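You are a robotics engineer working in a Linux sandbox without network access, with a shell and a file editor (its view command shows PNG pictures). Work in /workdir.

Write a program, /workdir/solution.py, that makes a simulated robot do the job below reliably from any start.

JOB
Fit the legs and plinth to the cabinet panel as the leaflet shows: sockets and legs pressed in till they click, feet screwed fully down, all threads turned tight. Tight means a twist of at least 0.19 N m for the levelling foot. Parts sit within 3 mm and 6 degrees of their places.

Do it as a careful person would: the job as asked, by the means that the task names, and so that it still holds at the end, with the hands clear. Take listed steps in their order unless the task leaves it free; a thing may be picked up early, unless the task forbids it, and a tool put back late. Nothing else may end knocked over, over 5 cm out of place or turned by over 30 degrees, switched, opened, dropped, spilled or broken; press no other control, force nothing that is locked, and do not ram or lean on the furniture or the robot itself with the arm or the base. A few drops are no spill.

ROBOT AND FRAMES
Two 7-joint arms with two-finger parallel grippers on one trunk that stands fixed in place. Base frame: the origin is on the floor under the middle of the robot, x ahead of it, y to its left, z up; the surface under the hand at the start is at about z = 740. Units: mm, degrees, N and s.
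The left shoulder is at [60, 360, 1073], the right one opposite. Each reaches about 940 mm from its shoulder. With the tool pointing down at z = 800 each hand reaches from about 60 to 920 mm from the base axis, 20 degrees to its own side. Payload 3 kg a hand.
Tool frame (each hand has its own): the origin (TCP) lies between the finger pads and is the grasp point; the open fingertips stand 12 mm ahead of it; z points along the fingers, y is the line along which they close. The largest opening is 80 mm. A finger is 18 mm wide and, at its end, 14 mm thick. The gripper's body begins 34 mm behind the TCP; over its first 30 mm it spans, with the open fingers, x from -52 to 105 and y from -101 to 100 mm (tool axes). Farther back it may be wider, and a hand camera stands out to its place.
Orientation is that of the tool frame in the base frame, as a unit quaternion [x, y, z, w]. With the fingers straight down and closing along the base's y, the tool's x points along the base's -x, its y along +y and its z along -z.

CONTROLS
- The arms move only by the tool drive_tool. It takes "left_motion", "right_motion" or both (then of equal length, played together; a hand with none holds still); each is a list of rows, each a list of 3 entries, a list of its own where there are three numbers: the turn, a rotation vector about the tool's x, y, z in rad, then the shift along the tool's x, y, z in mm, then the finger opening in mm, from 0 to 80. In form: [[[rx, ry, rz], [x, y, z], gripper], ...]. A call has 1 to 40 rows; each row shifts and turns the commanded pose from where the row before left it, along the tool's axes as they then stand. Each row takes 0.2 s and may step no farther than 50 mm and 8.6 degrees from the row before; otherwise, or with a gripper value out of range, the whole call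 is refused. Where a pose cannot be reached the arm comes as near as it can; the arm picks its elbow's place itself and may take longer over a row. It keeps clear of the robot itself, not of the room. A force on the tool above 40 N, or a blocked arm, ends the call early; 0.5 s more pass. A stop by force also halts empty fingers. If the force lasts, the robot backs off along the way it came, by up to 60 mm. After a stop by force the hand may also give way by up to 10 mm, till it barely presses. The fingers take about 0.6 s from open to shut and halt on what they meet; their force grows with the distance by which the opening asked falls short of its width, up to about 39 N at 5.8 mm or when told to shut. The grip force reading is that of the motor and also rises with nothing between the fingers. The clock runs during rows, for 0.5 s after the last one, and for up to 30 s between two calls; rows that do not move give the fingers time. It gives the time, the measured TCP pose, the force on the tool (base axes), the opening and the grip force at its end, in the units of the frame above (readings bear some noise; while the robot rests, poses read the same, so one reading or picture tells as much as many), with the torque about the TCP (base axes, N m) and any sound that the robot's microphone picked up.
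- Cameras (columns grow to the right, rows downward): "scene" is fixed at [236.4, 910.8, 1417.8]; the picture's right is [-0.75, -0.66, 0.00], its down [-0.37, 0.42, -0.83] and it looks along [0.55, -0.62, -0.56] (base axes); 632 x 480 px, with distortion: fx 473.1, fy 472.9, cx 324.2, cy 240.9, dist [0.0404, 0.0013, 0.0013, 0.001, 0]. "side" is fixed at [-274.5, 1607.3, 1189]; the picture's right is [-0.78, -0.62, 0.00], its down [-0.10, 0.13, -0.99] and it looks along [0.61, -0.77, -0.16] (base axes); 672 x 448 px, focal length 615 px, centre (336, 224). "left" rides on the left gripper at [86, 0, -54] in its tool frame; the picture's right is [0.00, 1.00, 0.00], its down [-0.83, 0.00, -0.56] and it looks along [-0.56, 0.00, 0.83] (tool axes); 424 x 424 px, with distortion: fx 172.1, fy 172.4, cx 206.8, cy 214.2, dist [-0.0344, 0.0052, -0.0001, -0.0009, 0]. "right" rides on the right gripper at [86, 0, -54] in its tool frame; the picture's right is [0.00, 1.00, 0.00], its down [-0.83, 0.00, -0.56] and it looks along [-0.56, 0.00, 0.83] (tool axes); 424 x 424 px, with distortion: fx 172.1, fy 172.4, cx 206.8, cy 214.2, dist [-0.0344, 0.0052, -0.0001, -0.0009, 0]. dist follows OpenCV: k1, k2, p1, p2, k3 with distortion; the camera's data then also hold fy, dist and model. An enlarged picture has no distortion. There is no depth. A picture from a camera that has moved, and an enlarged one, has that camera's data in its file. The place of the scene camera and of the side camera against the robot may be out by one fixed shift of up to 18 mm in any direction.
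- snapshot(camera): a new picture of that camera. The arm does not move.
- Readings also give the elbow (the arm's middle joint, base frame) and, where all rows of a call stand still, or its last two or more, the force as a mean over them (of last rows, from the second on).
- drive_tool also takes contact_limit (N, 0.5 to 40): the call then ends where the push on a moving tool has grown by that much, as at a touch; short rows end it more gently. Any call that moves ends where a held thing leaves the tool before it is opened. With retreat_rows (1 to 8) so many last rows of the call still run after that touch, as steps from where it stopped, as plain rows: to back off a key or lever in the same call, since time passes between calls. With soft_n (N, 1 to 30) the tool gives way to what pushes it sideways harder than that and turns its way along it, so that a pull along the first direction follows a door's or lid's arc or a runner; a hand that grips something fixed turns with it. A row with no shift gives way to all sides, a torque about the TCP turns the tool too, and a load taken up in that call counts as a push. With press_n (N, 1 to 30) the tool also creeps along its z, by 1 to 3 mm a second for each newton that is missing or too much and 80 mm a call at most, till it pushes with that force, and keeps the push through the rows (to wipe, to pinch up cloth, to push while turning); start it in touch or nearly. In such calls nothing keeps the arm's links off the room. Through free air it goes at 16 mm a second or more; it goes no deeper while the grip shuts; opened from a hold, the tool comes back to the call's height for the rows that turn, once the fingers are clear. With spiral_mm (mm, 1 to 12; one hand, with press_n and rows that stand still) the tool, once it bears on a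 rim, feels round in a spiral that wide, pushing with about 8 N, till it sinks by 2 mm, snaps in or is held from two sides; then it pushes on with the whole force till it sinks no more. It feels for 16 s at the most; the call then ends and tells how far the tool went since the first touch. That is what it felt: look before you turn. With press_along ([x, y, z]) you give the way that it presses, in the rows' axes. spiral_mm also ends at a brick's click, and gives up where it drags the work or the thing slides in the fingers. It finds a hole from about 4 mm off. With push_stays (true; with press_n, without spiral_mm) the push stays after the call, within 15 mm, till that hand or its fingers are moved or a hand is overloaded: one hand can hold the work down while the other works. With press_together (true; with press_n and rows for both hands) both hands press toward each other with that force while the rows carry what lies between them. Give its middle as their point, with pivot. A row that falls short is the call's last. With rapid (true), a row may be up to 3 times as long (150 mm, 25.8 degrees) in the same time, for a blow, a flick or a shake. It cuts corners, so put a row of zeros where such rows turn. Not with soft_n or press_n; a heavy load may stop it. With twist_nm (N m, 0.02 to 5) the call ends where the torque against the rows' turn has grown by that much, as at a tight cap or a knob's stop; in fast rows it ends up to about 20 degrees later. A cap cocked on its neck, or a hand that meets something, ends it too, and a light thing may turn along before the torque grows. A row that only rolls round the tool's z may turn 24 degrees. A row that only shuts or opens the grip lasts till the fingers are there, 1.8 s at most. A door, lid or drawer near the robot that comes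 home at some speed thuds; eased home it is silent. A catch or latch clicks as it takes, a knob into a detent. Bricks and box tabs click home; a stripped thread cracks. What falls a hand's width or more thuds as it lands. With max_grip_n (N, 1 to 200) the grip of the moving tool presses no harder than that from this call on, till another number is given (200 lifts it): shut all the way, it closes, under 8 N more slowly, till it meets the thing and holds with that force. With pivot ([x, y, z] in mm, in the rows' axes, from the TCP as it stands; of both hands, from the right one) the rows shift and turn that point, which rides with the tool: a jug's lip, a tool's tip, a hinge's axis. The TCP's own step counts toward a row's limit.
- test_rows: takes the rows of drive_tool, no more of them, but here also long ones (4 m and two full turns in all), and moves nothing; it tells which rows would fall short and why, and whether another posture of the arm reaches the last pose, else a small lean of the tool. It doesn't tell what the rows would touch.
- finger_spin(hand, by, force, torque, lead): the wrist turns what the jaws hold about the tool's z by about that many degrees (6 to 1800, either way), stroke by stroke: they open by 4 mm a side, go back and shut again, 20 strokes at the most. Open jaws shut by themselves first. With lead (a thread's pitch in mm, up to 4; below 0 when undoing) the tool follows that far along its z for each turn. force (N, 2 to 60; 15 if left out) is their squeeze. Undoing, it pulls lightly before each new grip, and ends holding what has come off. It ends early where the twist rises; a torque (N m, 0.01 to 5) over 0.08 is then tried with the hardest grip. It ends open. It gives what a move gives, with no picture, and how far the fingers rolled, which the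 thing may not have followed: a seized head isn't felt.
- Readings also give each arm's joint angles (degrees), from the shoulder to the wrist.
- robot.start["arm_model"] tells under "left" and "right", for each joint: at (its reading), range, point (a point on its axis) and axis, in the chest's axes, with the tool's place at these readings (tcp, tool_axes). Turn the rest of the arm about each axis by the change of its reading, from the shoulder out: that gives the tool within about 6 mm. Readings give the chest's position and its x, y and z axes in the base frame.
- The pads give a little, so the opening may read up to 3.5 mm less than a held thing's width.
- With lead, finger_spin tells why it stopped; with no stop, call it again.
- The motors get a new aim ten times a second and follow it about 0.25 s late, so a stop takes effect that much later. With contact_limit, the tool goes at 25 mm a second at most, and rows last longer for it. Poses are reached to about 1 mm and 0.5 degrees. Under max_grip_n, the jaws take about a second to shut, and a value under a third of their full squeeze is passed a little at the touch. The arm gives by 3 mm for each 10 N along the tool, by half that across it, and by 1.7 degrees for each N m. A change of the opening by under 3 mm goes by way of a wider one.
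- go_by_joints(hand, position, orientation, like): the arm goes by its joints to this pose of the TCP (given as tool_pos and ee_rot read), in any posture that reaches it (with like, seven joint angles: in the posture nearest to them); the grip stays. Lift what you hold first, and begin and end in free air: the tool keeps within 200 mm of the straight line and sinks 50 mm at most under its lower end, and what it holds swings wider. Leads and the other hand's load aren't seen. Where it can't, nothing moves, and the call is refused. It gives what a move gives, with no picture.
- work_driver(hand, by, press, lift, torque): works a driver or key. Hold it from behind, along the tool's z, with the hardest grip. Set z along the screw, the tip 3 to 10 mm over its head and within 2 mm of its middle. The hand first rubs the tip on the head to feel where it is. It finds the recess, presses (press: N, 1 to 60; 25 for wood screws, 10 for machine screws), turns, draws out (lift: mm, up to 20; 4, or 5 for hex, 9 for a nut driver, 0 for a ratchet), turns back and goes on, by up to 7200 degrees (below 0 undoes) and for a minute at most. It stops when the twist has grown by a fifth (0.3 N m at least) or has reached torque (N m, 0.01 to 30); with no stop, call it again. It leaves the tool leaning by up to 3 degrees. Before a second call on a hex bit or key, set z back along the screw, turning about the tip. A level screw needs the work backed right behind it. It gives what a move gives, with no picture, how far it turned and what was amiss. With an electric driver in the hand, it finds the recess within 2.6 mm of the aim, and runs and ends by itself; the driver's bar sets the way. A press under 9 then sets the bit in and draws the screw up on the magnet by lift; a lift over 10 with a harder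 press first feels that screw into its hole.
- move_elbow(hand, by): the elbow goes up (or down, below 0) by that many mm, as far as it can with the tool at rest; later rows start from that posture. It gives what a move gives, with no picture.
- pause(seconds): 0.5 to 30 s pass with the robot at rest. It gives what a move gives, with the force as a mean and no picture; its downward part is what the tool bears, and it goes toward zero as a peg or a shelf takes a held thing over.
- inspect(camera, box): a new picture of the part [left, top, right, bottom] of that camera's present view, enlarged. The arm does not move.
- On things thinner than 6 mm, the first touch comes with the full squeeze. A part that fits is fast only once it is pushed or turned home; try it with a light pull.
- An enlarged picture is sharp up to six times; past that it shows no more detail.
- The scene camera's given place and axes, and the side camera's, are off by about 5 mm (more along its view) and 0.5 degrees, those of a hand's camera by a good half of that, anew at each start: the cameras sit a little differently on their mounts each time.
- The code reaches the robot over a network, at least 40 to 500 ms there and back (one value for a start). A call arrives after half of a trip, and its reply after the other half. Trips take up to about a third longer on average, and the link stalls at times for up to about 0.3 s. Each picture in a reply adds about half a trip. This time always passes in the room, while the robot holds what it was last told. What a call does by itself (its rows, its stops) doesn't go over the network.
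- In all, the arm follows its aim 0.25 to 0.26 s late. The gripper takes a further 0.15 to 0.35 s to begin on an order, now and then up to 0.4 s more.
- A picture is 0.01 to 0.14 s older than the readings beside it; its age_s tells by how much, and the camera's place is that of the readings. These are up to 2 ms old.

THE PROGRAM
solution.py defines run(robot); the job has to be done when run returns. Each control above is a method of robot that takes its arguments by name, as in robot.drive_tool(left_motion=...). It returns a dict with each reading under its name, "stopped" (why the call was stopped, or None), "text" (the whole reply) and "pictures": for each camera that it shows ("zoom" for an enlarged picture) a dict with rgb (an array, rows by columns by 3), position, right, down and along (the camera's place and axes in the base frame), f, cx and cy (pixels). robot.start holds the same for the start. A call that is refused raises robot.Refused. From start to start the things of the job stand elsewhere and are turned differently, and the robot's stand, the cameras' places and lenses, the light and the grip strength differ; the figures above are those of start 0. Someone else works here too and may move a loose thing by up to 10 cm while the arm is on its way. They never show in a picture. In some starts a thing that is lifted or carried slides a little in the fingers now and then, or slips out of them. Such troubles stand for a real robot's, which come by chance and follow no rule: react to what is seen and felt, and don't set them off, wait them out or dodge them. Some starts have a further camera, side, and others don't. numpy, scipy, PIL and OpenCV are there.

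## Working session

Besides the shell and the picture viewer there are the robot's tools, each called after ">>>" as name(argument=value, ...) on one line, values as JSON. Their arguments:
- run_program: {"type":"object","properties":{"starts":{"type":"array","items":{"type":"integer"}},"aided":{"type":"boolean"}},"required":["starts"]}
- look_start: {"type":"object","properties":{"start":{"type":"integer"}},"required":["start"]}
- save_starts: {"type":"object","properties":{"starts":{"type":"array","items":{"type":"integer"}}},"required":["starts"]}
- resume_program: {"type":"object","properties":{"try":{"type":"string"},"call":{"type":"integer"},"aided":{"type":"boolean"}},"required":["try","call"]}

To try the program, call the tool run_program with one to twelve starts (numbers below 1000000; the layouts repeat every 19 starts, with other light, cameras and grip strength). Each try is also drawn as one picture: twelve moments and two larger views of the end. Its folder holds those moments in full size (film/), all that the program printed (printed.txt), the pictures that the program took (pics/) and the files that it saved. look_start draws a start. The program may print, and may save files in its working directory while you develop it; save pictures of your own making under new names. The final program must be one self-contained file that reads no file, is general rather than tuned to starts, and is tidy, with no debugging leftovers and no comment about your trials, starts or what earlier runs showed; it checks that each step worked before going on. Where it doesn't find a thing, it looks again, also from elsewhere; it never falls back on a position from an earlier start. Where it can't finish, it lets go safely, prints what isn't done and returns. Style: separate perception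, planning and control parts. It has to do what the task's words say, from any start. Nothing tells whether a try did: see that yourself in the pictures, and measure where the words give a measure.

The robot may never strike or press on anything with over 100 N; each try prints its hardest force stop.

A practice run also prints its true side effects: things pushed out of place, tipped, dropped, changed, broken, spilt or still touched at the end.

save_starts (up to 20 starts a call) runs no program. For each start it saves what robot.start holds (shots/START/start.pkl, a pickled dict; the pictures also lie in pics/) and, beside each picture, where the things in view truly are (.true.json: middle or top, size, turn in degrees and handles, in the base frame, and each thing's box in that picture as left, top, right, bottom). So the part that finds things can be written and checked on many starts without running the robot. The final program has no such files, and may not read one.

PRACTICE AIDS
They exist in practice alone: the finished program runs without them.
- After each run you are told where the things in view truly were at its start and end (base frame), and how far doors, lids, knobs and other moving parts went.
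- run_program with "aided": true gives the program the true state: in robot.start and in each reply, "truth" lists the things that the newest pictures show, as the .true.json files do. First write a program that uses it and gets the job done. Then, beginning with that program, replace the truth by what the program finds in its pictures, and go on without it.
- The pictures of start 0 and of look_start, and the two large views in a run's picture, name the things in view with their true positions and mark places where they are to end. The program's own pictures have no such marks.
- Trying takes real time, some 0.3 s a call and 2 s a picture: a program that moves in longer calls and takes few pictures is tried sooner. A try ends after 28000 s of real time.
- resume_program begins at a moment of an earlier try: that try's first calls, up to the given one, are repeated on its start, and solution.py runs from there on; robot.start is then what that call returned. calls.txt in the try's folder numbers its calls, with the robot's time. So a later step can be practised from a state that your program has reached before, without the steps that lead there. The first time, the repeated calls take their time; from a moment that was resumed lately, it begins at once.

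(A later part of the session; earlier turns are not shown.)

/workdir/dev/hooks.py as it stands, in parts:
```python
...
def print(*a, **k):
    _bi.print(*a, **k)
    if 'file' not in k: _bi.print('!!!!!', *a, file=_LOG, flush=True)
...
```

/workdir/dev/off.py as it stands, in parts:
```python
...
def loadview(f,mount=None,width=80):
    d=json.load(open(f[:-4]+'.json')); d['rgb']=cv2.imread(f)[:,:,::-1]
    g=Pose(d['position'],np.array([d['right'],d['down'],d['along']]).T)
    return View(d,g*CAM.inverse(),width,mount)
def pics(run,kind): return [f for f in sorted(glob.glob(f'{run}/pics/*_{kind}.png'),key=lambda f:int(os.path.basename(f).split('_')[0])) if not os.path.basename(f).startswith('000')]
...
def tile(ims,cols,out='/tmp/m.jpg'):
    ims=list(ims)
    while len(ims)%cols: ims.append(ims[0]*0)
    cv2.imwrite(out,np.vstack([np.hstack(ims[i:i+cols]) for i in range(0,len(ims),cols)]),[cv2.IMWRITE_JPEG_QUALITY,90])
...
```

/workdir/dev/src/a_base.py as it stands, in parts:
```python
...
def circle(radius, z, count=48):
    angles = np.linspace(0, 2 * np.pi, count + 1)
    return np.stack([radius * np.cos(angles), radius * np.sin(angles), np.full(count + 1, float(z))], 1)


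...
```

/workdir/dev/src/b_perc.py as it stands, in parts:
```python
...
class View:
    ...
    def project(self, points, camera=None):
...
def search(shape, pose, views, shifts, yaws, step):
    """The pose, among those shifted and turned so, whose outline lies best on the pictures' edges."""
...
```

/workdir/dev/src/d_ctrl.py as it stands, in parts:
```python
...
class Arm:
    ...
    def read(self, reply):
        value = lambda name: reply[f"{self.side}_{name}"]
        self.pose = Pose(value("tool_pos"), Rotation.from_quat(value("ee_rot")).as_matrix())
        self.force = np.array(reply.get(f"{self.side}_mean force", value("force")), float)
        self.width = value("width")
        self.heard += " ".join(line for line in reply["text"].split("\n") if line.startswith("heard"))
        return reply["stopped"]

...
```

>>> run_program(starts=[9,101,102,103,104,105,106,107,108,109,110,111], aided=true)

```text
start 9: the program ran to its end; ended at 1300 s after 504 calls; force stops 0; side effects: none; picture: runs/019_start9/film.png
truly, at the start (base frame, mm): cabinet bottom panel middle [717.0, 208.0, 749.0], turned -101.0 degrees; plinth clip middle [634.0, -14.0, 749.0], turned -93.0 degrees; plinth clip middle [616.0, -117.0, 749.0], turned -91.0 degrees; cabinet plinth middle [732.0, -207.0, 816.0], turned -90.0 degrees; leg socket middle [611.0, 430.0, 767.0], turned -90.0 degrees; leg tube middle [613.0, 530.0, 806.0], turned -90.0 degrees; levelling foot middle [718.0, -20.0, 762.0], turned -92.0 degrees; leg socket middle [695.0, 430.0, 767.0], turned -90.0 degrees; leg tube middle [689.0, 530.0, 806.0], turned -90.0 degrees; levelling foot middle [696.0, -131.0, 762.0], turned -105.0 degrees; leg socket middle [779.0, 430.0, 767.0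], turned -90.0 degrees; leg tube middle [765.0, 530.0, 806.0], turned -90.0 degrees; levelling foot middle [792.0, -14.0, 762.0], turned -84.0 degrees; leg socket middle [863.0, 430.0, 767.0], turned -90.0 degrees; leg tube middle [841.0, 530.0, 806.0], turned -90.0 degrees; levelling foot middle [887.0, -17.0, 762.0], turned -94.0 degrees
truly, at the end (base frame, mm): cabinet bottom panel middle [694.0, 191.0, 749.0], turned 179.0 degrees; plinth clip middle [797.0, 119.0, 797.0], turned -91.0 degrees; plinth clip middle [587.0, 125.0, 797.0], turned -91.0 degrees; cabinet plinth middle [692.0, 90.0, 828.0], turned -91.0 degrees; leg socket middle [587.0, 132.0, 768.0], turned -1.0 degrees; leg tube middle [797.0, 127.0, 830.0], turned -92.0 degrees; levelling foot middle [797.0, 127.0, 885.0], turned -58.0 degrees; leg socket middle [801.0, 269.0, 768.0], turned 179.0 degrees; leg tube middle [801.0, 269.0, 830.0], turned -92.0 degrees; levelling foot middle [802.0, 269.0, 886.0], turned -68.0 degrees; leg socket middle [591.0, 274.0, 768.0], turned 179.0 degrees; leg tube middle [587.0, 132.0, 830.0], turned -92.0 degrees; levelling foot middle [588.0, 132.0, 886.0], turned -45.0 degrees; leg socket middle [797.0, 127.0, 768.0], turned 179.0 degrees; leg tube middle [591.0, 274.0, 830.0], turned -92.0 degrees; levelling foot middle [591.0, 274.0, 886.0], turned -60.0 degrees
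clip 4: the clip slipped out of the fingers
foot 4: the foot is not where it was expected
All parts are fitted.

start 101: the program ran to its end; ended at 1309 s after 490 calls; force stops 0; side effects: none; picture: runs/019_start101/film.png
truly, at the start (base frame, mm): cabinet bottom panel middle [805.0, 175.0, 749.0], turned -89.0 degrees; plinth clip middle [600.0, 77.0, 749.0], turned -128.0 degrees; plinth clip middle [598.0, -38.0, 749.0], turned -100.0 degrees; cabinet plinth middle [732.0, -207.0, 816.0], turned -90.0 degrees; leg socket middle [611.0, 430.0, 767.0], turned -90.0 degrees; leg tube middle [613.0, 530.0, 806.0], turned -90.0 degrees; levelling foot middle [697.0, -29.0, 762.0], turned -107.0 degrees; leg socket middle [695.0, 430.0, 767.0], turned -90.0 degrees; leg tube middle [689.0, 530.0, 806.0], turned -90.0 degrees; levelling foot middle [710.0, -126.0, 762.0], turned -91.0 degrees; leg socket middle [779.0, 430.0, 767.0], turned -90.0 degrees; leg tube middle [765.0, 530.0, 806.0], turned -90.0 degrees; levelling foot middle [780.0, -34.0, 762.0], turned -101.0 degrees; leg socket middle [863.0, 430.0, 767.0], turned -90.0 degrees; leg tube middle [841.0, 530.0, 806.0], turned -90.0 degrees; levelling foot middle [891.0, -44.0, 762.0], turned -71.0 degrees
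truly, at the end (base frame, mm): cabinet bottom panel middle [691.0, 197.0, 749.0], turned -180.0 degrees; plinth clip middle [797.0, 128.0, 797.0], turned -90.0 degrees; plinth clip middle [587.0, 127.0, 797.0], turned -90.0 degrees; cabinet plinth middle [692.0, 96.0, 828.0], turned -90.0 degrees; leg socket middle [586.0, 276.0, 768.0], turned 0.0 degrees; leg tube middle [797.0, 136.0, 830.0], turned -90.0 degrees; levelling foot middle [797.0, 137.0, 886.0], turned -70.0 degrees; leg socket middle [796.0, 277.0, 768.0], turned -180.0 degrees; leg tube middle [796.0, 278.0, 830.0], turned -90.0 degrees; levelling foot middle [796.0, 278.0, 885.0], turned -57.0 degrees; leg socket middle [797.0, 136.0, 768.0], turned -180.0 degrees; leg tube middle [587.0, 135.0, 830.0], turned -90.0 degrees; levelling foot middle [587.0, 135.0, 886.0], turned 25.0 degrees; leg socket middle [587.0, 134.0, 768.0], turned -180.0 degrees; leg tube middle [586.0, 276.0, 830.0], turned -90.0 degrees; levelling foot middle [586.0, 277.0, 885.0], turned -35.0 degrees
foot 4: the foot is not where it was expected
All parts are fitted.

start 102: the program ran to its end; ended at 1184 s after 477 calls; force stops 0; side effects: none; picture: runs/019_start102/film.png
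truly, at the start (base frame, mm): cabinet bottom panel middle [788.0, 216.0, 749.0], turned -100.0 degrees; plinth clip middle [619.0, -12.0, 749.0], turned -119.0 degrees; plinth clip middle [602.0, -142.0, 749.0], turned -104.0 degrees; cabinet plinth middle [732.0, -207.0, 816.0], turned -90.0 degrees; leg socket middle [611.0, 430.0, 767.0], turned -90.0 degrees; leg tube middle [613.0, 530.0, 806.0], turned -90.0 degrees; levelling foot middle [695.0, -40.0, 762.0], turned -90.0 degrees; leg socket middle [695.0, 430.0, 767.0], turned -90.0 degrees; leg tube middle [689.0, 530.0, 806.0], turned -90.0 degrees; levelling foot middle [680.0, -131.0, 762.0], turned -97.0 degrees; leg socket middle [779.0, 430.0, 767.0], turned -90.0 degrees; leg tube middle [765.0, 530.0, 806.0], turned -90.0 degrees; levelling foot middle [827.0, -29.0, 762.0], turned -85.0 degrees; leg socket middle [863.0, 430.0, 767.0], turned -90.0 degrees; leg tube middle [841.0, 530.0, 806.0], turned -90.0 degrees; levelling foot middle [841.0, -113.0, 762.0], turned -86.0 degrees
truly, at the end (base frame, mm): cabinet bottom panel middle [689.0, 196.0, 749.0], turned 179.0 degrees; plinth clip middle [793.0, 125.0, 797.0], turned -91.0 degrees; plinth clip middle [583.0, 128.0, 797.0], turned -91.0 degrees; cabinet plinth middle [688.0, 94.0, 828.0], turned -91.0 degrees; leg socket middle [585.0, 278.0, 768.0], turned -1.0 degrees; leg tube middle [793.0, 132.0, 830.0], turned -91.0 degrees; levelling foot middle [793.0, 132.0, 885.0], turned -39.0 degrees; leg socket middle [796.0, 274.0, 768.0], turned 179.0 degrees; leg tube middle [796.0, 274.0, 830.0], turned -91.0 degrees; levelling foot middle [797.0, 274.0, 886.0], turned -45.0 degrees; leg socket middle [793.0, 132.0, 768.0],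 turned 179.0 degrees; leg tube middle [583.0, 135.0, 830.0], turned -91.0 degrees; levelling foot middle [583.0, 135.0, 886.0], turned -50.0 degrees; leg socket middle [583.0, 136.0, 768.0], turned 179.0 degrees; leg tube middle [586.0, 278.0, 830.0], turned -91.0 degrees; levelling foot middle [586.0, 278.0, 886.0], turned -49.0 degrees
All parts are fitted.

start 103: the program ran to its end; ended at 430 s after 218 calls; force stops 1, the hardest at 40 N; side effects: none; picture: runs/019_start103/film.png
truly, at the start (base frame, mm): cabinet bottom panel middle [810.0, 202.0, 749.0], turned -82.0 degrees; plinth clip middle [589.0, -8.0, 749.0], turned -90.0 degrees; plinth clip middle [575.0, -117.0, 749.0], turned -88.0 degrees; cabinet plinth middle [732.0, -207.0, 816.0], turned -90.0 degrees; leg socket middle [611.0, 430.0, 767.0], turned -90.0 degrees; leg tube middle [613.0, 530.0, 806.0], turned -90.0 degrees; levelling foot middle [611.0, 74.0, 762.0], turned -111.0 degrees; leg socket middle [695.0, 430.0, 767.0], turned -90.0 degrees; leg tube middle [689.0, 530.0, 806.0], turned -90.0 degrees; levelling foot middle [681.0, -134.0, 762.0], turned -103.0 degrees; leg socket middle [779.0, 430.0, 767.0], turned -90.0 degrees; leg tube middle [765.0, 530.0, 806.0], turned -90.0 degrees; levelling foot middle [800.0, -23.0, 762.0], turned -75.0 degrees; leg socket middle [863.0, 430.0, 767.0], turned -90.0 degrees; leg tube middle [841.0, 530.0, 806.0], turned -90.0 degrees; levelling foot middle [693.0, -38.0, 762.0], turned -87.0 degrees
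truly, at the end (base frame, mm): cabinet bottom panel middle [689.0, 194.0, 749.0], turned 179.0 degrees; plinth clip middle [589.0, -8.0, 749.0], turned -90.0 degrees; plinth clip middle [575.0, -117.0, 749.0], turned -88.0 degrees; cabinet plinth middle [732.0, -207.0, 816.0], turned -90.0 degrees; leg socket middle [585.0, 276.0, 768.0], turned -1.0 degrees; leg tube middle [613.0, 530.0, 806.0], turned -90.0 degrees; levelling foot middle [635.0, 690.0, 762.0], turned -111.0 degrees; leg socket middle [795.0, 273.0, 768.0], turned 179.0 degrees; leg tube middle [689.0, 530.0, 806.0], turned -90.0 degrees; levelling foot middle [681.0, -134.0, 762.0], turned -103.0 degrees; leg socket middle [793.0, 131.0, 767.0], turned 179.0 degrees; leg tube middle [765.0, 530.0, 806.0], turned -90.0 degrees; levelling foot middle [800.0, -23.0, 762.0], turned -75.0 degrees; leg socket middle [925.0, 540.0, 763.0], turned 55.0 degrees; leg tube middle [841.0, 530.0, 806.0], turned -90.0 degrees; levelling foot middle [693.0, -38.0, 762.0], turned -87.0 degrees
socket 4: the socket slipped out of the fingers
socket 4: only 0 of 1 parts 'socket' are in sight
socket 4: only 0 of 1 parts 'socket' are in sight
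socket 4: the right arm did not get through
Not done: socket 4, leg 3, leg 1, leg 4, leg 2, clip 3, clip 4, foot 3, foot 1, foot 4, foot 2, the plinth

start 104: the program ran to its end; ended at 1191 s after 478 calls; force stops 0; side effects: none; picture: runs/019_start104/film.png
truly, at the start (base frame, mm): cabinet bottom panel middle [717.0, 208.0, 749.0], turned -101.0 degrees; plinth clip middle [634.0, -14.0, 749.0], turned -93.0 degrees; plinth clip middle [616.0, -117.0, 749.0], turned -91.0 degrees; cabinet plinth middle [732.0, -207.0, 816.0], turned -90.0 degrees; leg socket middle [611.0, 430.0, 767.0], turned -90.0 degrees; leg tube middle [613.0, 530.0, 806.0], turned -90.0 degrees; levelling foot middle [718.0, -20.0, 762.0], turned -92.0 degrees; leg socket middle [695.0, 430.0, 767.0], turned -90.0 degrees; leg tube middle [689.0, 530.0, 806.0], turned -90.0 degrees; levelling foot middle [696.0, -131.0, 762.0], turned -105.0 degrees; leg socket middle [779.0, 430.0, 767.0], turned -90.0 degrees; leg tube middle [765.0, 530.0, 806.0], turned -90.0 degrees; levelling foot middle [792.0, -14.0, 762.0], turned -84.0 degrees; leg socket middle [863.0, 430.0, 767.0], turned -90.0 degrees; leg tube middle [841.0, 530.0, 806.0], turned -90.0 degrees; levelling foot middle [887.0, -17.0, 762.0], turned -94.0 degrees
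truly, at the end (base frame, mm): cabinet bottom panel middle [694.0, 192.0, 749.0], turned 178.0 degrees; plinth clip middle [796.0, 119.0, 797.0], turned -93.0 degrees; plinth clip middle [586.0, 126.0, 797.0], turned -93.0 degrees; cabinet plinth middle [689.0, 90.0, 828.0], turned -92.0 degrees; leg socket middle [586.0, 134.0, 768.0], turned -2.0 degrees; leg tube middle [796.0, 126.0, 830.0], turned -92.0 degrees; levelling foot middle [796.0, 126.0, 885.0], turned -59.0 degrees; leg socket middle [802.0, 268.0, 768.0], turned 178.0 degrees; leg tube middle [802.0, 268.0, 830.0], turned -93.0 degrees; levelling foot middle [801.0, 268.0, 886.0], turned -58.0 degrees; leg socket middle [592.0, 276.0, 768.0], turned 178.0 degrees; leg tube middle [586.0, 133.0, 830.0], turned -92.0 degrees; levelling foot middle [586.0, 133.0, 886.0], turned -51.0 degrees; leg socket middle [796.0, 126.0, 768.0], turned 178.0 degrees; leg tube middle [592.0, 276.0, 830.0], turned -92.0 degrees; levelling foot middle [592.0, 276.0, 886.0], turned -57.0 degrees
foot 1: the foot is not where it was expected
All parts are fitted.

start 105: the program ran to its end; ended at 1205 s after 491 calls; force stops 0; side effects: none; picture: runs/019_start105/film.png
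truly, at the start (base frame, mm): cabinet bottom panel middle [778.0, 227.0, 749.0], turned -85.0 degrees; plinth clip middle [592.0, -29.0, 749.0], turned -65.0 degrees; plinth clip middle [623.0, -126.0, 749.0], turned -97.0 degrees; cabinet plinth middle [732.0, -207.0, 816.0], turned -90.0 degrees; leg socket middle [611.0, 430.0, 767.0], turned -90.0 degrees; leg tube middle [613.0, 530.0, 806.0], turned -90.0 degrees; levelling foot middle [707.0, 19.0, 762.0], turned -78.0 degrees; leg socket middle [695.0, 430.0, 767.0], turned -90.0 degrees; leg tube middle [689.0, 530.0, 806.0], turned -90.0 degrees; levelling foot middle [720.0, -139.0, 762.0], turned -95.0 degrees; leg socket middle [779.0, 430.0, 767.0], turned -90.0 degrees; leg tube middle [765.0, 530.0, 806.0], turned -90.0 degrees; levelling foot middle [868.0, -50.0, 762.0], turned -76.0 degrees; leg socket middle [863.0, 430.0, 767.0], turned -90.0 degrees; leg tube middle [841.0, 530.0, 806.0], turned -90.0 degrees; levelling foot middle [742.0, -61.0, 762.0], turned -93.0 degrees
truly, at the end (base frame, mm): cabinet bottom panel middle [690.0, 198.0, 749.0], turned 179.0 degrees; plinth clip middle [793.0, 127.0, 797.0], turned -92.0 degrees; plinth clip middle [583.0, 132.0, 798.0], turned -92.0 degrees; cabinet plinth middle [687.0, 97.0, 828.0], turned -91.0 degrees; leg socket middle [793.0, 134.0, 768.0], turned -1.0 degrees; leg tube middle [793.0, 134.0, 830.0], turned -92.0 degrees; levelling foot middle [793.0, 134.0, 885.0], turned -103.0 degrees; leg socket middle [797.0, 276.0, 768.0], turned 179.0 degrees; leg tube middle [797.0, 276.0, 830.0], turned -92.0 degrees; levelling foot middle [584.0, 140.0, 886.0], turned -60.0 degrees; leg socket middle [587.0, 281.0, 768.0], turned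 179.0 degrees; leg tube middle [584.0, 139.0, 830.0], turned -92.0 degrees; levelling foot middle [587.0, 281.0, 885.0], turned -42.0 degrees; leg socket middle [584.0, 139.0, 768.0], turned 179.0 degrees; leg tube middle [587.0, 281.0, 830.0], turned -91.0 degrees; levelling foot middle [797.0, 276.0, 885.0], turned -60.0 degrees
All parts are fitted.

start 106: the program ran to its end; ended at 1176 s after 471 calls; force stops 0; side effects: none; picture: runs/019_start106/film.png
truly, at the start (base frame, mm): cabinet bottom panel middle [759.0, 192.0, 749.0], turned -76.0 degrees; plinth clip middle [614.0, -32.0, 749.0], turned -105.0 degrees; plinth clip middle [611.0, -141.0, 749.0], turned -91.0 degrees; cabinet plinth middle [732.0, -207.0, 816.0], turned -90.0 degrees; leg socket middle [611.0, 430.0, 767.0], turned -90.0 degrees; leg tube middle [613.0, 530.0, 806.0], turned -90.0 degrees; levelling foot middle [701.0, -37.0, 762.0], turned -83.0 degrees; leg socket middle [695.0, 430.0, 767.0], turned -90.0 degrees; leg tube middle [689.0, 530.0, 806.0], turned -90.0 degrees; levelling foot middle [686.0, -133.0, 762.0], turned -73.0 degrees; leg socket middle [779.0, 430.0, 767.0], turned -90.0 degrees; leg tube middle [765.0, 530.0, 806.0], turned -90.0 degrees; levelling foot middle [793.0, -32.0, 762.0], turned -93.0 degrees; leg socket middle [863.0, 430.0, 767.0], turned -90.0 degrees; leg tube middle [841.0, 530.0, 806.0], turned -90.0 degrees; levelling foot middle [878.0, -143.0, 762.0], turned -88.0 degrees
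truly, at the end (base frame, mm): cabinet bottom panel middle [687.0, 196.0, 749.0], turned 179.0 degrees; plinth clip middle [792.0, 125.0, 797.0], turned -90.0 degrees; plinth clip middle [582.0, 128.0, 797.0], turned -90.0 degrees; cabinet plinth middle [688.0, 94.0, 828.0], turned -91.0 degrees; leg socket middle [792.0, 133.0, 768.0], turned -1.0 degrees; leg tube middle [792.0, 133.0, 830.0], turned -91.0 degrees; levelling foot middle [792.0, 133.0, 885.0], turned -30.0 degrees; leg socket middle [793.0, 275.0, 768.0], turned 179.0 degrees; leg tube middle [794.0, 275.0, 830.0], turned -91.0 degrees; levelling foot middle [794.0, 275.0, 885.0], turned -22.0 degrees; leg socket middle [583.0, 277.0, 768.0], turned 179.0 degrees; leg tube middle [582.0, 135.0, 830.0], turned -91.0 degrees; levelling foot middle [582.0, 135.0, 886.0], turned -41.0 degrees; leg socket middle [582.0, 135.0, 768.0], turned 179.0 degrees; leg tube middle [583.0, 277.0, 830.0], turned -90.0 degrees; levelling foot middle [583.0, 276.0, 885.0], turned -51.0 degrees
foot 4: the foot is not where it was expected
All parts are fitted.

start 107: the program ran to its end; ended at 1058 s after 461 calls; force stops 0; side effects: none; picture: runs/019_start107/film.png
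truly, at the start (base frame, mm): cabinet bottom panel middle [795.0, 231.0, 749.0], turned -90.0 degrees; plinth clip middle [604.0, 92.0, 749.0], turned -90.0 degrees; plinth clip middle [606.0, -17.0, 749.0], turned -93.0 degrees; cabinet plinth middle [732.0, -207.0, 816.0], turned -90.0 degrees; leg socket middle [611.0, 430.0, 767.0], turned -90.0 degrees; leg tube middle [613.0, 530.0, 806.0], turned -90.0 degrees; levelling foot middle [705.0, -19.0, 762.0], turned -91.0 degrees; leg socket middle [695.0, 430.0, 767.0], turned -90.0 degrees; leg tube middle [689.0, 530.0, 806.0], turned -90.0 degrees; levelling foot middle [713.0, -123.0, 762.0], turned -111.0 degrees; leg socket middle [779.0, 430.0, 767.0], turned -90.0 degrees; leg tube middle [765.0, 530.0, 806.0], turned -90.0 degrees; levelling foot middle [842.0, 23.0, 762.0], turned -93.0 degrees; leg socket middle [863.0, 430.0, 767.0], turned -90.0 degrees; leg tube middle [841.0, 530.0, 806.0], turned -90.0 degrees; levelling foot middle [873.0, -63.0, 762.0], turned -86.0 degrees
truly, at the end (base frame, mm): cabinet bottom panel middle [690.0, 197.0, 749.0], turned 179.0 degrees; plinth clip middle [584.0, 128.0, 797.0], turned -92.0 degrees; plinth clip middle [793.0, 125.0, 797.0], turned -91.0 degrees; cabinet plinth middle [732.0, -358.0, 810.0], turned -90.0 degrees; leg socket middle [794.0, 133.0, 768.0], turned 179.0 degrees; leg tube middle [794.0, 133.0, 830.0], turned -91.0 degrees; levelling foot middle [794.0, 133.0, 886.0], turned -55.0 degrees; leg socket middle [797.0, 275.0, 768.0], turned 179.0 degrees; leg tube middle [797.0, 275.0, 830.0], turned -92.0 degrees; levelling foot middle [797.0, 275.0, 885.0], turned -78.0 degrees; leg socket middle [587.0, 279.0, 768.0], turned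 179.0 degrees; leg tube middle [584.0, 137.0, 830.0], turned -91.0 degrees; levelling foot middle [842.0, 23.0, 762.0], turned -93.0 degrees; leg socket middle [584.0, 137.0, 768.0], turned 179.0 degrees; leg tube middle [587.0, 279.0, 830.0], turned -91.0 degrees; levelling foot middle [873.0, -63.0, 762.0], turned -86.0 degrees
leg 1: the leg slipped out of the fingers
leg 1: the left arm did not get through
foot 4: the foot cannot be brought within reach
foot 4: the foot cannot be brought within reach
foot 4: the foot cannot be brought within reach
foot 4: the foot cannot be brought within reach
Not done: foot 4, foot 2, the plinth

start 108: the program ran to its end; ended at 1194 s after 479 calls; force stops 1, the hardest at 40 N; side effects: none; picture: runs/019_start108/film.png
truly, at the start (base frame, mm): cabinet bottom panel middle [762.0, 216.0, 749.0], turned -85.0 degrees; plinth clip middle [605.0, -16.0, 749.0], turned -84.0 degrees; plinth clip middle [599.0, -135.0, 749.0], turned -78.0 degrees; cabinet plinth middle [732.0, -207.0, 816.0], turned -90.0 degrees; leg socket middle [611.0, 430.0, 767.0], turned -90.0 degrees; leg tube middle [613.0, 530.0, 806.0], turned -90.0 degrees; levelling foot middle [710.0, -21.0, 762.0], turned -101.0 degrees; leg socket middle [695.0, 430.0, 767.0], turned -90.0 degrees; leg tube middle [689.0, 530.0, 806.0], turned -90.0 degrees; levelling foot middle [700.0, -132.0, 762.0], turned -111.0 degrees; leg socket middle [779.0, 430.0, 767.0], turned -90.0 degrees; leg tube middle [765.0, 530.0, 806.0], turned -90.0 degrees; levelling foot middle [869.0, 2.0, 762.0], turned -112.0 degrees; leg socket middle [863.0, 430.0, 767.0], turned -90.0 degrees; leg tube middle [841.0, 530.0, 806.0], turned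 -90.0 degrees; levelling foot middle [803.0, -144.0, 762.0], turned -116.0 degrees
truly, at the end (base frame, mm): cabinet bottom panel middle [699.0, 205.0, 749.0], turned -176.0 degrees; plinth clip middle [809.0, 144.0, 797.0], turned -86.0 degrees; plinth clip middle [600.0, 127.0, 797.0], turned -86.0 degrees; cabinet plinth middle [707.0, 103.0, 828.0], turned -85.0 degrees; leg socket middle [588.0, 277.0, 768.0], turned 4.0 degrees; leg tube middle [809.0, 152.0, 830.0], turned -85.0 degrees; levelling foot middle [809.0, 152.0, 885.0], turned -60.0 degrees; leg socket middle [798.0, 293.0, 768.0], turned -176.0 degrees; leg tube middle [798.0, 293.0, 830.0], turned -86.0 degrees; levelling foot middle [797.0, 293.0, 886.0], turned -75.0 degrees; leg socket middle [809.0, 151.0, 768.0], turned -176.0 degrees; leg tube middle [600.0, 136.0, 830.0], turned -85.0 degrees; levelling foot middle [601.0, 136.0, 886.0], turned -74.0 degrees; leg socket middle [600.0, 136.0, 768.0], turned -176.0 degrees; leg tube middle [589.0, 276.0, 830.0], turned -86.0 degrees; levelling foot middle [589.0, 276.0, 886.0], turned -73.0 degrees
All parts are fitted.

start 109: the program ran to its end; ended at 1277 s after 469 calls; force stops 0; side effects: none; picture: runs/019_start109/film.png
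truly, at the start (base frame, mm): cabinet bottom panel middle [797.0, 216.0, 749.0], turned -93.0 degrees; plinth clip middle [595.0, -13.0, 749.0], turned -115.0 degrees; plinth clip middle [644.0, -128.0, 749.0], turned -87.0 degrees; cabinet plinth middle [732.0, -207.0, 816.0], turned -90.0 degrees; leg socket middle [611.0, 430.0, 767.0], turned -90.0 degrees; leg tube middle [613.0, 530.0, 806.0], turned -90.0 degrees; levelling foot middle [700.0, -38.0, 762.0], turned -105.0 degrees; leg socket middle [695.0, 430.0, 767.0], turned -90.0 degrees; leg tube middle [689.0, 530.0, 806.0], turned -90.0 degrees; levelling foot middle [716.0, -115.0, 762.0], turned -91.0 degrees; leg socket middle [779.0, 430.0, 767.0], turned -90.0 degrees; leg tube middle [765.0, 530.0, 806.0], turned -90.0 degrees; levelling foot middle [816.0, -35.0, 762.0], turned -102.0 degrees; leg socket middle [863.0, 430.0, 767.0], turned -90.0 degrees; leg tube middle [841.0, 530.0, 806.0], turned -90.0 degrees; levelling foot middle [810.0, -124.0, 762.0], turned -96.0 degrees
truly, at the end (base frame, mm): cabinet bottom panel middle [691.0, 198.0, 749.0], turned 180.0 degrees; plinth clip middle [795.0, 128.0, 797.0], turned -91.0 degrees; plinth clip middle [585.0, 130.0, 797.0], turned -91.0 degrees; cabinet plinth middle [689.0, 97.0, 828.0], turned -90.0 degrees; leg socket middle [586.0, 279.0, 768.0], turned 0.0 degrees; leg tube middle [796.0, 135.0, 830.0], turned -90.0 degrees; levelling foot middle [796.0, 135.0, 885.0], turned -58.0 degrees; leg socket middle [796.0, 277.0, 768.0], turned 180.0 degrees; leg tube middle [796.0, 277.0, 830.0], turned -91.0 degrees; levelling foot middle [797.0, 277.0, 885.0], turned -59.0 degrees; leg socket middle [795.0, 135.0, 768.0], turned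 180.0 degrees; leg tube middle [585.0, 137.0, 830.0], turned -91.0 degrees; levelling foot middle [586.0, 137.0, 885.0], turned -65.0 degrees; leg socket middle [585.0, 137.0, 768.0], turned 180.0 degrees; leg tube middle [587.0, 279.0, 830.0], turned -90.0 degrees; levelling foot middle [587.0, 279.0, 886.0], turned -57.0 degrees
All parts are fitted.

start 110: the program ran to its end; ended at 1146 s after 457 calls; force stops 0; side effects: none; picture: runs/019_start110/film.png
truly, at the start (base frame, mm): cabinet bottom panel middle [775.0, 194.0, 749.0], turned -77.0 degrees; plinth clip middle [595.0, -29.0, 749.0], turned -94.0 degrees; plinth clip middle [614.0, -126.0, 749.0], turned -100.0 degrees; cabinet plinth middle [732.0, -207.0, 816.0], turned -90.0 degrees; leg socket middle [611.0, 430.0, 767.0], turned -90.0 degrees; leg tube middle [613.0, 530.0, 806.0], turned -90.0 degrees; levelling foot middle [680.0, -28.0, 762.0], turned -95.0 degrees; leg socket middle [695.0, 430.0, 767.0], turned -90.0 degrees; leg tube middle [689.0, 530.0, 806.0], turned -90.0 degrees; levelling foot middle [698.0, -112.0, 762.0], turned -83.0 degrees; leg socket middle [779.0, 430.0, 767.0], turned -90.0 degrees; leg tube middle [765.0, 530.0, 806.0], turned -90.0 degrees; levelling foot middle [805.0, -35.0, 762.0], turned -70.0 degrees; leg socket middle [863.0, 430.0, 767.0], turned -90.0 degrees; leg tube middle [841.0, 530.0, 806.0], turned -90.0 degrees; levelling foot middle [892.0, -73.0, 762.0], turned -119.0 degrees
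truly, at the end (base frame, mm): cabinet bottom panel middle [691.0, 196.0, 749.0], turned 179.0 degrees; plinth clip middle [795.0, 125.0, 797.0], turned -91.0 degrees; plinth clip middle [585.0, 128.0, 797.0], turned -91.0 degrees; cabinet plinth middle [689.0, 95.0, 828.0], turned -91.0 degrees; leg socket middle [587.0, 277.0, 768.0], turned -1.0 degrees; leg tube middle [795.0, 133.0, 830.0], turned -92.0 degrees; levelling foot middle [795.0, 133.0, 886.0], turned -60.0 degrees; leg socket middle [798.0, 274.0, 768.0], turned 179.0 degrees; leg tube middle [799.0, 275.0, 830.0], turned -92.0 degrees; levelling foot middle [800.0, 275.0, 886.0], turned 98.0 degrees; leg socket middle [795.0, 132.0, 768.0], turned 179.0 degrees; leg tube middle [585.0, 135.0, 830.0], turned -91.0 degrees; levelling foot middle [585.0, 135.0, 886.0], turned -36.0 degrees; leg socket middle [586.0, 135.0, 768.0], turned 179.0 degrees; leg tube middle [587.0, 277.0, 830.0], turned -91.0 degrees; levelling foot middle [587.0, 277.0, 886.0], turned -81.0 degrees
All parts are fitted.

start 111: the program ran to its end; ended at 440 s after 194 calls; force stops 0; side effects: none; picture: runs/019_start111/film.png
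truly, at the start (base frame, mm): cabinet bottom panel middle [741.0, 190.0, 749.0], turned -98.0 degrees; plinth clip middle [578.0, -42.0, 749.0], turned -87.0 degrees; plinth clip middle [599.0, -135.0, 749.0], turned -77.0 degrees; cabinet plinth middle [732.0, -207.0, 816.0], turned -90.0 degrees; leg socket middle [611.0, 430.0, 767.0], turned -90.0 degrees; leg tube middle [613.0, 530.0, 806.0], turned -90.0 degrees; levelling foot middle [706.0, -34.0, 762.0], turned -66.0 degrees; leg socket middle [695.0, 430.0, 767.0], turned -90.0 degrees; leg tube middle [689.0, 530.0, 806.0], turned -90.0 degrees; levelling foot middle [706.0, -124.0, 762.0], turned -72.0 degrees; leg socket middle [779.0, 430.0, 767.0], turned -90.0 degrees; leg tube middle [765.0, 530.0, 806.0], turned -90.0 degrees; levelling foot middle [871.0, -28.0, 762.0], turned -118.0 degrees; leg socket middle [863.0, 430.0, 767.0], turned -90.0 degrees; leg tube middle [841.0, 530.0, 806.0], turned -90.0 degrees; levelling foot middle [862.0, -135.0, 762.0], turned -96.0 degrees
truly, at the end (base frame, mm): cabinet bottom panel middle [694.0, 193.0, 749.0], turned 178.0 degrees; plinth clip middle [578.0, -42.0, 749.0], turned -87.0 degrees; plinth clip middle [599.0, -135.0, 749.0], turned -77.0 degrees; cabinet plinth middle [732.0, -207.0, 816.0], turned -90.0 degrees; leg socket middle [586.0, 135.0, 768.0], turned -2.0 degrees; leg tube middle [613.0, 530.0, 806.0], turned -90.0 degrees; levelling foot middle [706.0, -34.0, 762.0], turned -66.0 degrees; leg socket middle [802.0, 268.0, 768.0], turned 178.0 degrees; leg tube middle [689.0, 530.0, 806.0], turned -90.0 degrees; levelling foot middle [706.0, -124.0, 762.0], turned -72.0 degrees; leg socket middle [592.0, 277.0, 768.0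], turned 178.0 degrees; leg tube middle [765.0, 530.0, 806.0], turned -90.0 degrees; levelling foot middle [871.0, -28.0, 762.0], turned -118.0 degrees; leg socket middle [920.0, 300.0, 760.0], turned 6.0 degrees; leg tube middle [841.0, 530.0, 806.0], turned -90.0 degrees; levelling foot middle [862.0, -135.0, 762.0], turned -96.0 degrees
socket 3: the socket slipped out of the fingers
socket 3: only 0 of 1 parts 'socket' are in sight
socket 3: only 0 of 1 parts 'socket' are in sight
socket 3: only 0 of 1 parts 'socket' are in sight
Not done: socket 3, socket 4, leg 3, leg 1, leg 4, leg 2, clip 3, clip 4, foot 3, foot 1, foot 4, foot 2, the plinth
```

```bash
cd /workdir; for s in 9 103 107 111; do echo "## $s"; grep -B3 -A2 -m1 'slipped out' runs/019_start$s/log.txt | cut -c1-700 | grep -v '^ *[0-9]* l n.*w5[56]' ; done; echo; for s in 9 101 102 103 104 105 106 107 108 109 110 111; do grep -h locate_held runs/019_start$s/log.txt | python -c "
import sys,re
for l in sys.stdin:
    d=[float(x) for x in re.search(r' d\[(.*?)\]',l).group(1).split()]; e=re.search(r'est-true \[(.*?)\]',l); e=[float(x) for x in e.group(1).split()]
    if abs(d[2])>1.5 or max(map(abs,e))>2: print($s,l.strip()[:200])
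"; done
```

```text
## 9
 274 l n4 [ 616.6 -108.9  757.5] y-71 l0.0 e[-0.8  0.5 -0.1] a0.3 F[-0.7 -0.1 -0.1] w60.2 6 
 275 l n2 [ 616.6 -108.9  757.5] y-71 l0.0 e[-0.7  0.6 -0.1] a0.3 F[-0.1 -0.1 -0. ] w40.5 
 276 l n4 [ 616.6 -108.9  792.5] y-71 l0.0 e[ 0.3  0.8 -0. ] a0.4 F[-0.3 -0.3 -0.8] w0.0 row 4 (left hand): the held thing left the tool
!!!!! clip 4: the clip slipped out of the fingers
 277 l n9 [ 616.9 -108.1  912.5] y-71 l0.4 e[-0.5  0.8  0.1] a0.0 F[-0.5 -0.1 -0.3] w0.0 
   TRUTH panel[694,191,749]y179t0 clip[798,119,797]y-92t0 clip[610,-97,749]y-88t0 plinth[732,-207,816]y-90t0 socket[587,131,768]y-1t0 tube[798,126,830]y-92t0 foot[718,-20,762]y-92t0 socket[801,268,768]y179t0 tube[801,268,830]y-92t0 foot[696,-131,762]y-105t0 socket[591,273,768]y179t0 tube[588,131,830]y-92t0 foot[792,-14,762]y-84t0 socket[798,126,768]y179t0 tube[591,273,830]y-92t0 foot[887,-17,762]y-94t0
## 103
 167 l n2 [862.4 430.8 783.7] y90 l3.0 e[-1.  -0.4  0.8] a0.4 F[ 0.1 -0.1  1.9] w33.4 
 168 l n4 [862.4 430.8 818.7] y90 l3.0 e[-0.8 -0.3 -0.1] a0.4 F[0.3 0.5 0.3] w33.4 
 169 l n17 [582.1 134.4 865.8] y-1 l0.2 e[189.4 196.3   0.8] a61.0 F[-0.4  0.1  1.5] w0.0 row 9 (left hand): the held thing left the tool heard: thud
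!!!!! socket 4: the socket slipped out of the fingers
 170 l n9 [771.5 330.7 986.6] y60 l2.1 e[ 1.9  2.1 -0.2] a0.2 F[-0.2  0.2  0. ] w0.0 
   TRUTH panel[689,194,749]y179t0 clip[589,-8,749]y-90t0 clip[575,-117,749]y-88t0 plinth[732,-207,816]y-90t0 socket[585,276,768]y-1t0 tube[613,530,806]y-90t0 foot[635,690,762]y-111t0 socket[795,273,768]y179t0 tube[689,530,806]y-90t0 foot[681,-134,762]y-103t0 socket[793,131,767]y179t0 tube[765,530,806]y-90t0 foot[800,-23,762]y-75t0 socket[925,540,763]y55t112 tube[841,530,806]y-90t0 foot[693,-38,762]y-87t0
## 107
 207 l n6 [689.8 530.6 855.9] y-0 l0.0 e[-0.3  0.1 -0.3] a0.2 F[-0.6  0.1  0.3] w44.2 6 
 208 l n2 [689.8 530.6 855.9] y-0 l0.0 e[-0.2  0.  -0.2] a0.2 F[ 0.  -0.   0.2] w21.2 
 209 l n4 [689.8 530.6 890.9] y-0 l0.0 e[ 1.   0.8 -0.5] a0.2 F[ 0.9 -0.6 -0.1] w0.1 
!!!!! leg 1: the leg slipped out of the fingers
 210 l n9 [ 690.8  531.4 1000. ] y-0 l0.2 e[  -0.3    0.1 -109.6] a0.1 F[-0.6 -0.8  0.4] w0.1 row 1 (left hand): the held thing left the tool
!!!!! leg 1: the left arm did not get through
## 111
 140 l n2 [862.7 430.6 783.8] y90 l1.5 e[0.1 0.2 0.9] a0.3 F[0.3 0.3 1.8] w33.4 
 141 l n4 [862.7 430.6 818.8] y90 l1.5 e[-0.3  0.   0.1] a0.3 F[-0.1 -0.6  0.3] w33.3 
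 142 l n17 [796.9 125.7 864.8] y-3 l0.3 e[18.7 84.4 -0.8] a25.9 F[-0.1 -0.8  0.4] w0.0 row 14 (left hand): the held thing left the tool
!!!!! socket 3: the socket slipped out of the fingers
 143 l n9 [815.6 210.1 984. ] y23 l0.6 e[-0.6  1.9  0.7] a0.3 F[-0.3  0.7  0.3] w0.0 
   TRUTH panel[694,193,749]y178t0 clip[578,-42,749]y-87t0 clip[599,-135,749]y-77t0 plinth[732,-207,816]y-90t0 socket[586,135,768]y-2t1 tube[613,530,806]y-90t0 foot[706,-34,762]y-66t0 socket[802,268,768]y178t0 tube[689,530,806]y-90t0 foot[706,-124,762]y-72t0 socket[592,277,768]y178t0 tube[765,530,806]y-90t0 foot[871,-28,762]y-118t0 socket[920,300,760]y6t180 tube[841,530,806]y-90t0 foot[862,-135,762]y-96t0

102 153   locate_held socket [585.41 136.15 859.17] d[-0.85  0.72 -9.05] yaw0.2 dang1.2 tilt0.8 q0.77 est-true [0.62 0.36 0.67] yaw 0.2 truetilt 1
103 101   locate_held socket [794.51 272.75 858.65] d[ -0.26   0.27 -12.98] yaw-0.9 dang0.7 tilt0.7 q0.72 est-true [ 0.46 -0.01  0.15] yaw 0.1 truetilt 1
104 86   locate_held socket [802.62 268.89 866.33] d[ 0.53  0.29 -1.58] yaw-1.5 dang1.2 tilt1.1 q0.66 est-true [ 1.5   0.51 -0.17] yaw 0.5 truetilt 1
108 44   locate_held socket [694.33 103.84 869.19] d[-0.02  0.06 -1.51] yaw-84.6 dang0.7 tilt0.7 q0.66 est-true [ 0.08 -0.08 -0.31] yaw 0.4 truetilt 1
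108 118   locate_held socket [810.71 154.93 865.79] d[-0.23  0.28 -1.71] yaw5.1 dang0.8 tilt0.7 q0.61 est-true [0.63 0.68 0.29] yaw 0.1 truetilt 1
109 119   locate_held socket [797.77 137.48 866.03] d[-0.24  0.5  -1.66] yaw1.0 dang1.2 tilt1.1 q0.72 est-true [ 0.69  0.1  -0.47] yaw 0.0 truetilt 1
110 151   locate_held socket [586.87 136.31 863.43] d[-0.06  0.57 -5.52] yaw-0.8 dang0.6 tilt0.3 q0.60 est-true [-0.04  0.37 -1.07] yaw 0.2 truetilt 1
```

```bash
cd /workdir; grep -n "passed its limit" -B4 -A3 runs/019_start108/log.txt | cut -c1-200; echo; grep -n "passed its limit" -B3 -A1 runs/019_start103/log.txt | cut -c1-200; echo; grep -n -A32 -m1 'slipped out' runs/019_start107/log.txt | cut -c1-330 | tail -22
```

```text
51-  58 l n2 [693.5 102.4 784.8] y-84 l0.7 e[-0.4 -0.9  0.1] a0.2 F[0.5 0.8 0.1] w55.5 
52-  59 l n3 [693.2 102.4 812.8] y-84 l0.7 e[ 0.9 -0.   0.6] a0.2 F[-0.1  0.6  0. ] w55.5 
53-  60 l n2 [693.4 103.  814. ] y-85 l0.0 e[-0.3 -0.2  0.3] a0.3 F[ 0.5  0.2 -1.3] w55.5 
54-  61 l n2 [693.4 103.  814. ] y-85 l0.0 e[-0.3 -0.2  0.3] a0.3 F[-0.1 -0.2  0. ] w11.9 
55:  62 l n17 [693.4 103.  781.4] y-85 l0.0 e[ 0.  -0.5 18.9] a0.2 F[-0.1  0.2  1.1] w11.9 25 row 14 (left hand): the force on the tool passed its limit at 40 N (th
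56-  63 l n4 [693.4 103.  845.3] y-85 l0.0 e[ 0.2 -1.   0.8] a0.3 F[ 0.3 -0.2  0.2] w11.9 
57-===== moving the panel call 63 clock 151.7 cpu 48
58-  64 l n2 [693.4 103.  833.9] y-85 l0.0 e[ 0.3 -0.8 -0.5] a0.3 F[-0.2  0.1  0.3] w55.9 

89-  95 l n3 [694.7 430.7 815.7] y90 l0.0 e[-0.4 -0.7 -0.4] a0.3 F[0.  0.5 0.2] w56.1 
90-  96 l n3 [694.7 430.7 804.7] y90 l0.0 e[-0.2 -0.4  0.7] a0.3 F[ 0.5 -0.1  0.2] w56.1 
91-  97 l n5 [694.7 430.7 783.7] y90 l0.0 e[-0.8 -1.  -0.4] a0.3 F[-0.6 -0.2  0. ] w56.1 6 
92:  98 l n2 [694.7 430.7 783.7] y90 l0.0 e[-0.2 -0.6  0.6] a0.4 F[-0.1 -0.1  2.2] w33.2 row 1 (left hand): the force on the tool passed its limit at 40 N (the
93-  99 l n4 [694.7 430.7 818.7] y90 l0.0 e[-0.2 -1.   0.6] a0.5 F[ 0.6 -0.3 -0.5] w32.7 

220- 222 r n17 [ 660.  -20. 1020.] y-0 l0.0 e[1.4 5.  0.8] a0.1 F[ 0.5  0.  -0.3] w80.0 
221- 224 r n4 [ 740. -120. 1020.] y-0 l0.0 e[0.9 5.8 0.2] a0.1 F[-0.2 -0.2  0.1] w80.0 
222- 226 r n4 [ 620. -130. 1020.] y-0 l0.0 e[ 0.   5.2 -2. ] a0.2 F[-0.7  0.5 -0.1] w80.0 
223- 227   locate plinth [ 732.4  -210.55  885.91] d[0.4  5.45 0.  ] yaw0.0 dang0.0 tilt0.0 q0.65 est-true [ 0.4  -0.55 -0.09] yaw 0.0 truetilt 0
224-   stock leg[689 530 868]y0 leg[841 530 868]y0 leg[766 530 868]y0 clip[607 -10 758]y-96 clip[634 690 758]y-88 foot[705 -20 784]y0 foot[ 712 -124  784]y0 foot[873 -64 784]y0 foot[842  22 784]y0 plinth[ 732 -211  886]y0
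225- 228 r n14 [ 420. -520. 1080.] y-0 l0.0 e[-0.4  3.  -1.4] a0.2 F[1.  0.2 0.2] w80.0 
226- 229 l n12 [689.2 529.8 915.9] y-0 l0.0 e[ 0.8 -1.5 -1.2] a0.1 F[ 0.5  0.3 -0.2] w43.9 
227- 230   locate leg [689.77 530.31 867.91] d[0.52 0.56 0.  ] yaw-0.1 dang0.0 tilt0.0 q0.57 est-true [ 0.77  0.31 -0.59] yaw 0.9 truetilt 0
228- 231 l n3 [689.8 530.3 895.9] y-0 l0.0 e[ 1.1 -1.6 -0.7] a0.2 F[ 0.3 -0.5  0.7] w43.9 
229- 232 l n3 [689.8 530.3 884.9] y-0 l0.0 e[ 0.6 -1.5  0.1] a0.1 F[-0.1 -0.5  0.4] w43.9 
230- 233 l n6 [689.8 530.3 855.9] y-0 l0.0 e[-0.7  0.1  0.2] a0.1 F[ 0.7 -0.1  0.4] w43.9 6 
231- 234 l n2 [689.8 530.3 855.9] y-0 l0.0 e[-0.8  0.2  0.3] a0.2 F[ 0.  -0.2  0.1] w21.1 
232- 235 l n4 [689.8 530.3 890.9] y-0 l0.0 e[-0.7 -0.7  0.6] a0.0 F[-0.3  0.   0.2] w21.1 
233- 236 l n14 [794.7 275.  974.1] y-0 l0.0 e[-1.1 -0.8  2.6] a0.2 F[ 0.7 -0.9 -0.4] w21.1 
234- 237   locate_held leg [794.69 275.31 988.91] d[0.42 1.14 0.4 ] yaw-0.5 dang0.7 tilt0.6 q0.75 est-true [0.38 0.77 0.41] yaw 1.5 truetilt 0
235- 238   locate socket [796.25 276.2  788.11] d[0.89 1.25 0.  ] yaw179.6 dang0.0 tilt0.0 q0.43 est-true [ 0.25  1.2  -0.39] yaw -0.4 truetilt 0
236- 239 l n7 [795.2 275.2 920.7] y-0 l0.7 e[-0.1 -0.7  1.1] a0.3 F[ 0.   0.2 -0.6] w21.1 
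237- 240 l n3 [795.2 275.2 910.7] y-0 l0.7 e[-0.3  0.2  0.2] a0.2 F[ 0.1  0.2 -0.1] w21.1 
238- 241 l n2 [795.2 275.2 904.7] y-0 l0.7 e[ 0.1 -0.7 -0.3] a0.3 F[ 1.4  0.2 -1.2] w21.1 
239- 242 l n2 [795.2 275.2 901.7] y-0 l0.7 e[0.8 0.7 0.2] a0.3 F[-0.6  0.5 -0.9] w21.1 
240- 243 l n16 [795.2 275.2 878.7] y-0 l0.7 e[-0.2  0.6  1.7] a0.3 F[-0.1 -0.9  1.3] w21.1 7 
241- 244 l n3 [795.2 275.1 876.2] y-0 l0.7 e[0.3 0.8 3. ] a0.3 F[-0.3 -0.8  4.1] w21.1  heard: snap
```

```bash
cd /workdir; cat > /tmp/a.py <<'E'
exec(open('/workdir/dev/off.py').read())
ims=[]
for run,p in (('runs/019_start103',(925,540,763)),('runs/019_start111',(920,300,760)),('runs/017_start1',(772,-104,762))):
    fs=(pics(run,'left')[-3:] if p[1]>0 else pics(run,'right')[-3:])
    for f in fs:
        v=loadview(f); u=v.project(np.array(p,float)); im=(255*(v.rgb/255)**.7).astype(np.uint8)[:,:,::-1].copy()
        cv2.circle(im,tuple(int(x) for x in u),22,(0,0,255),1); ims.append(im)
tile(ims,3)
E
python /tmp/a.py
```

```text
(no output)
```

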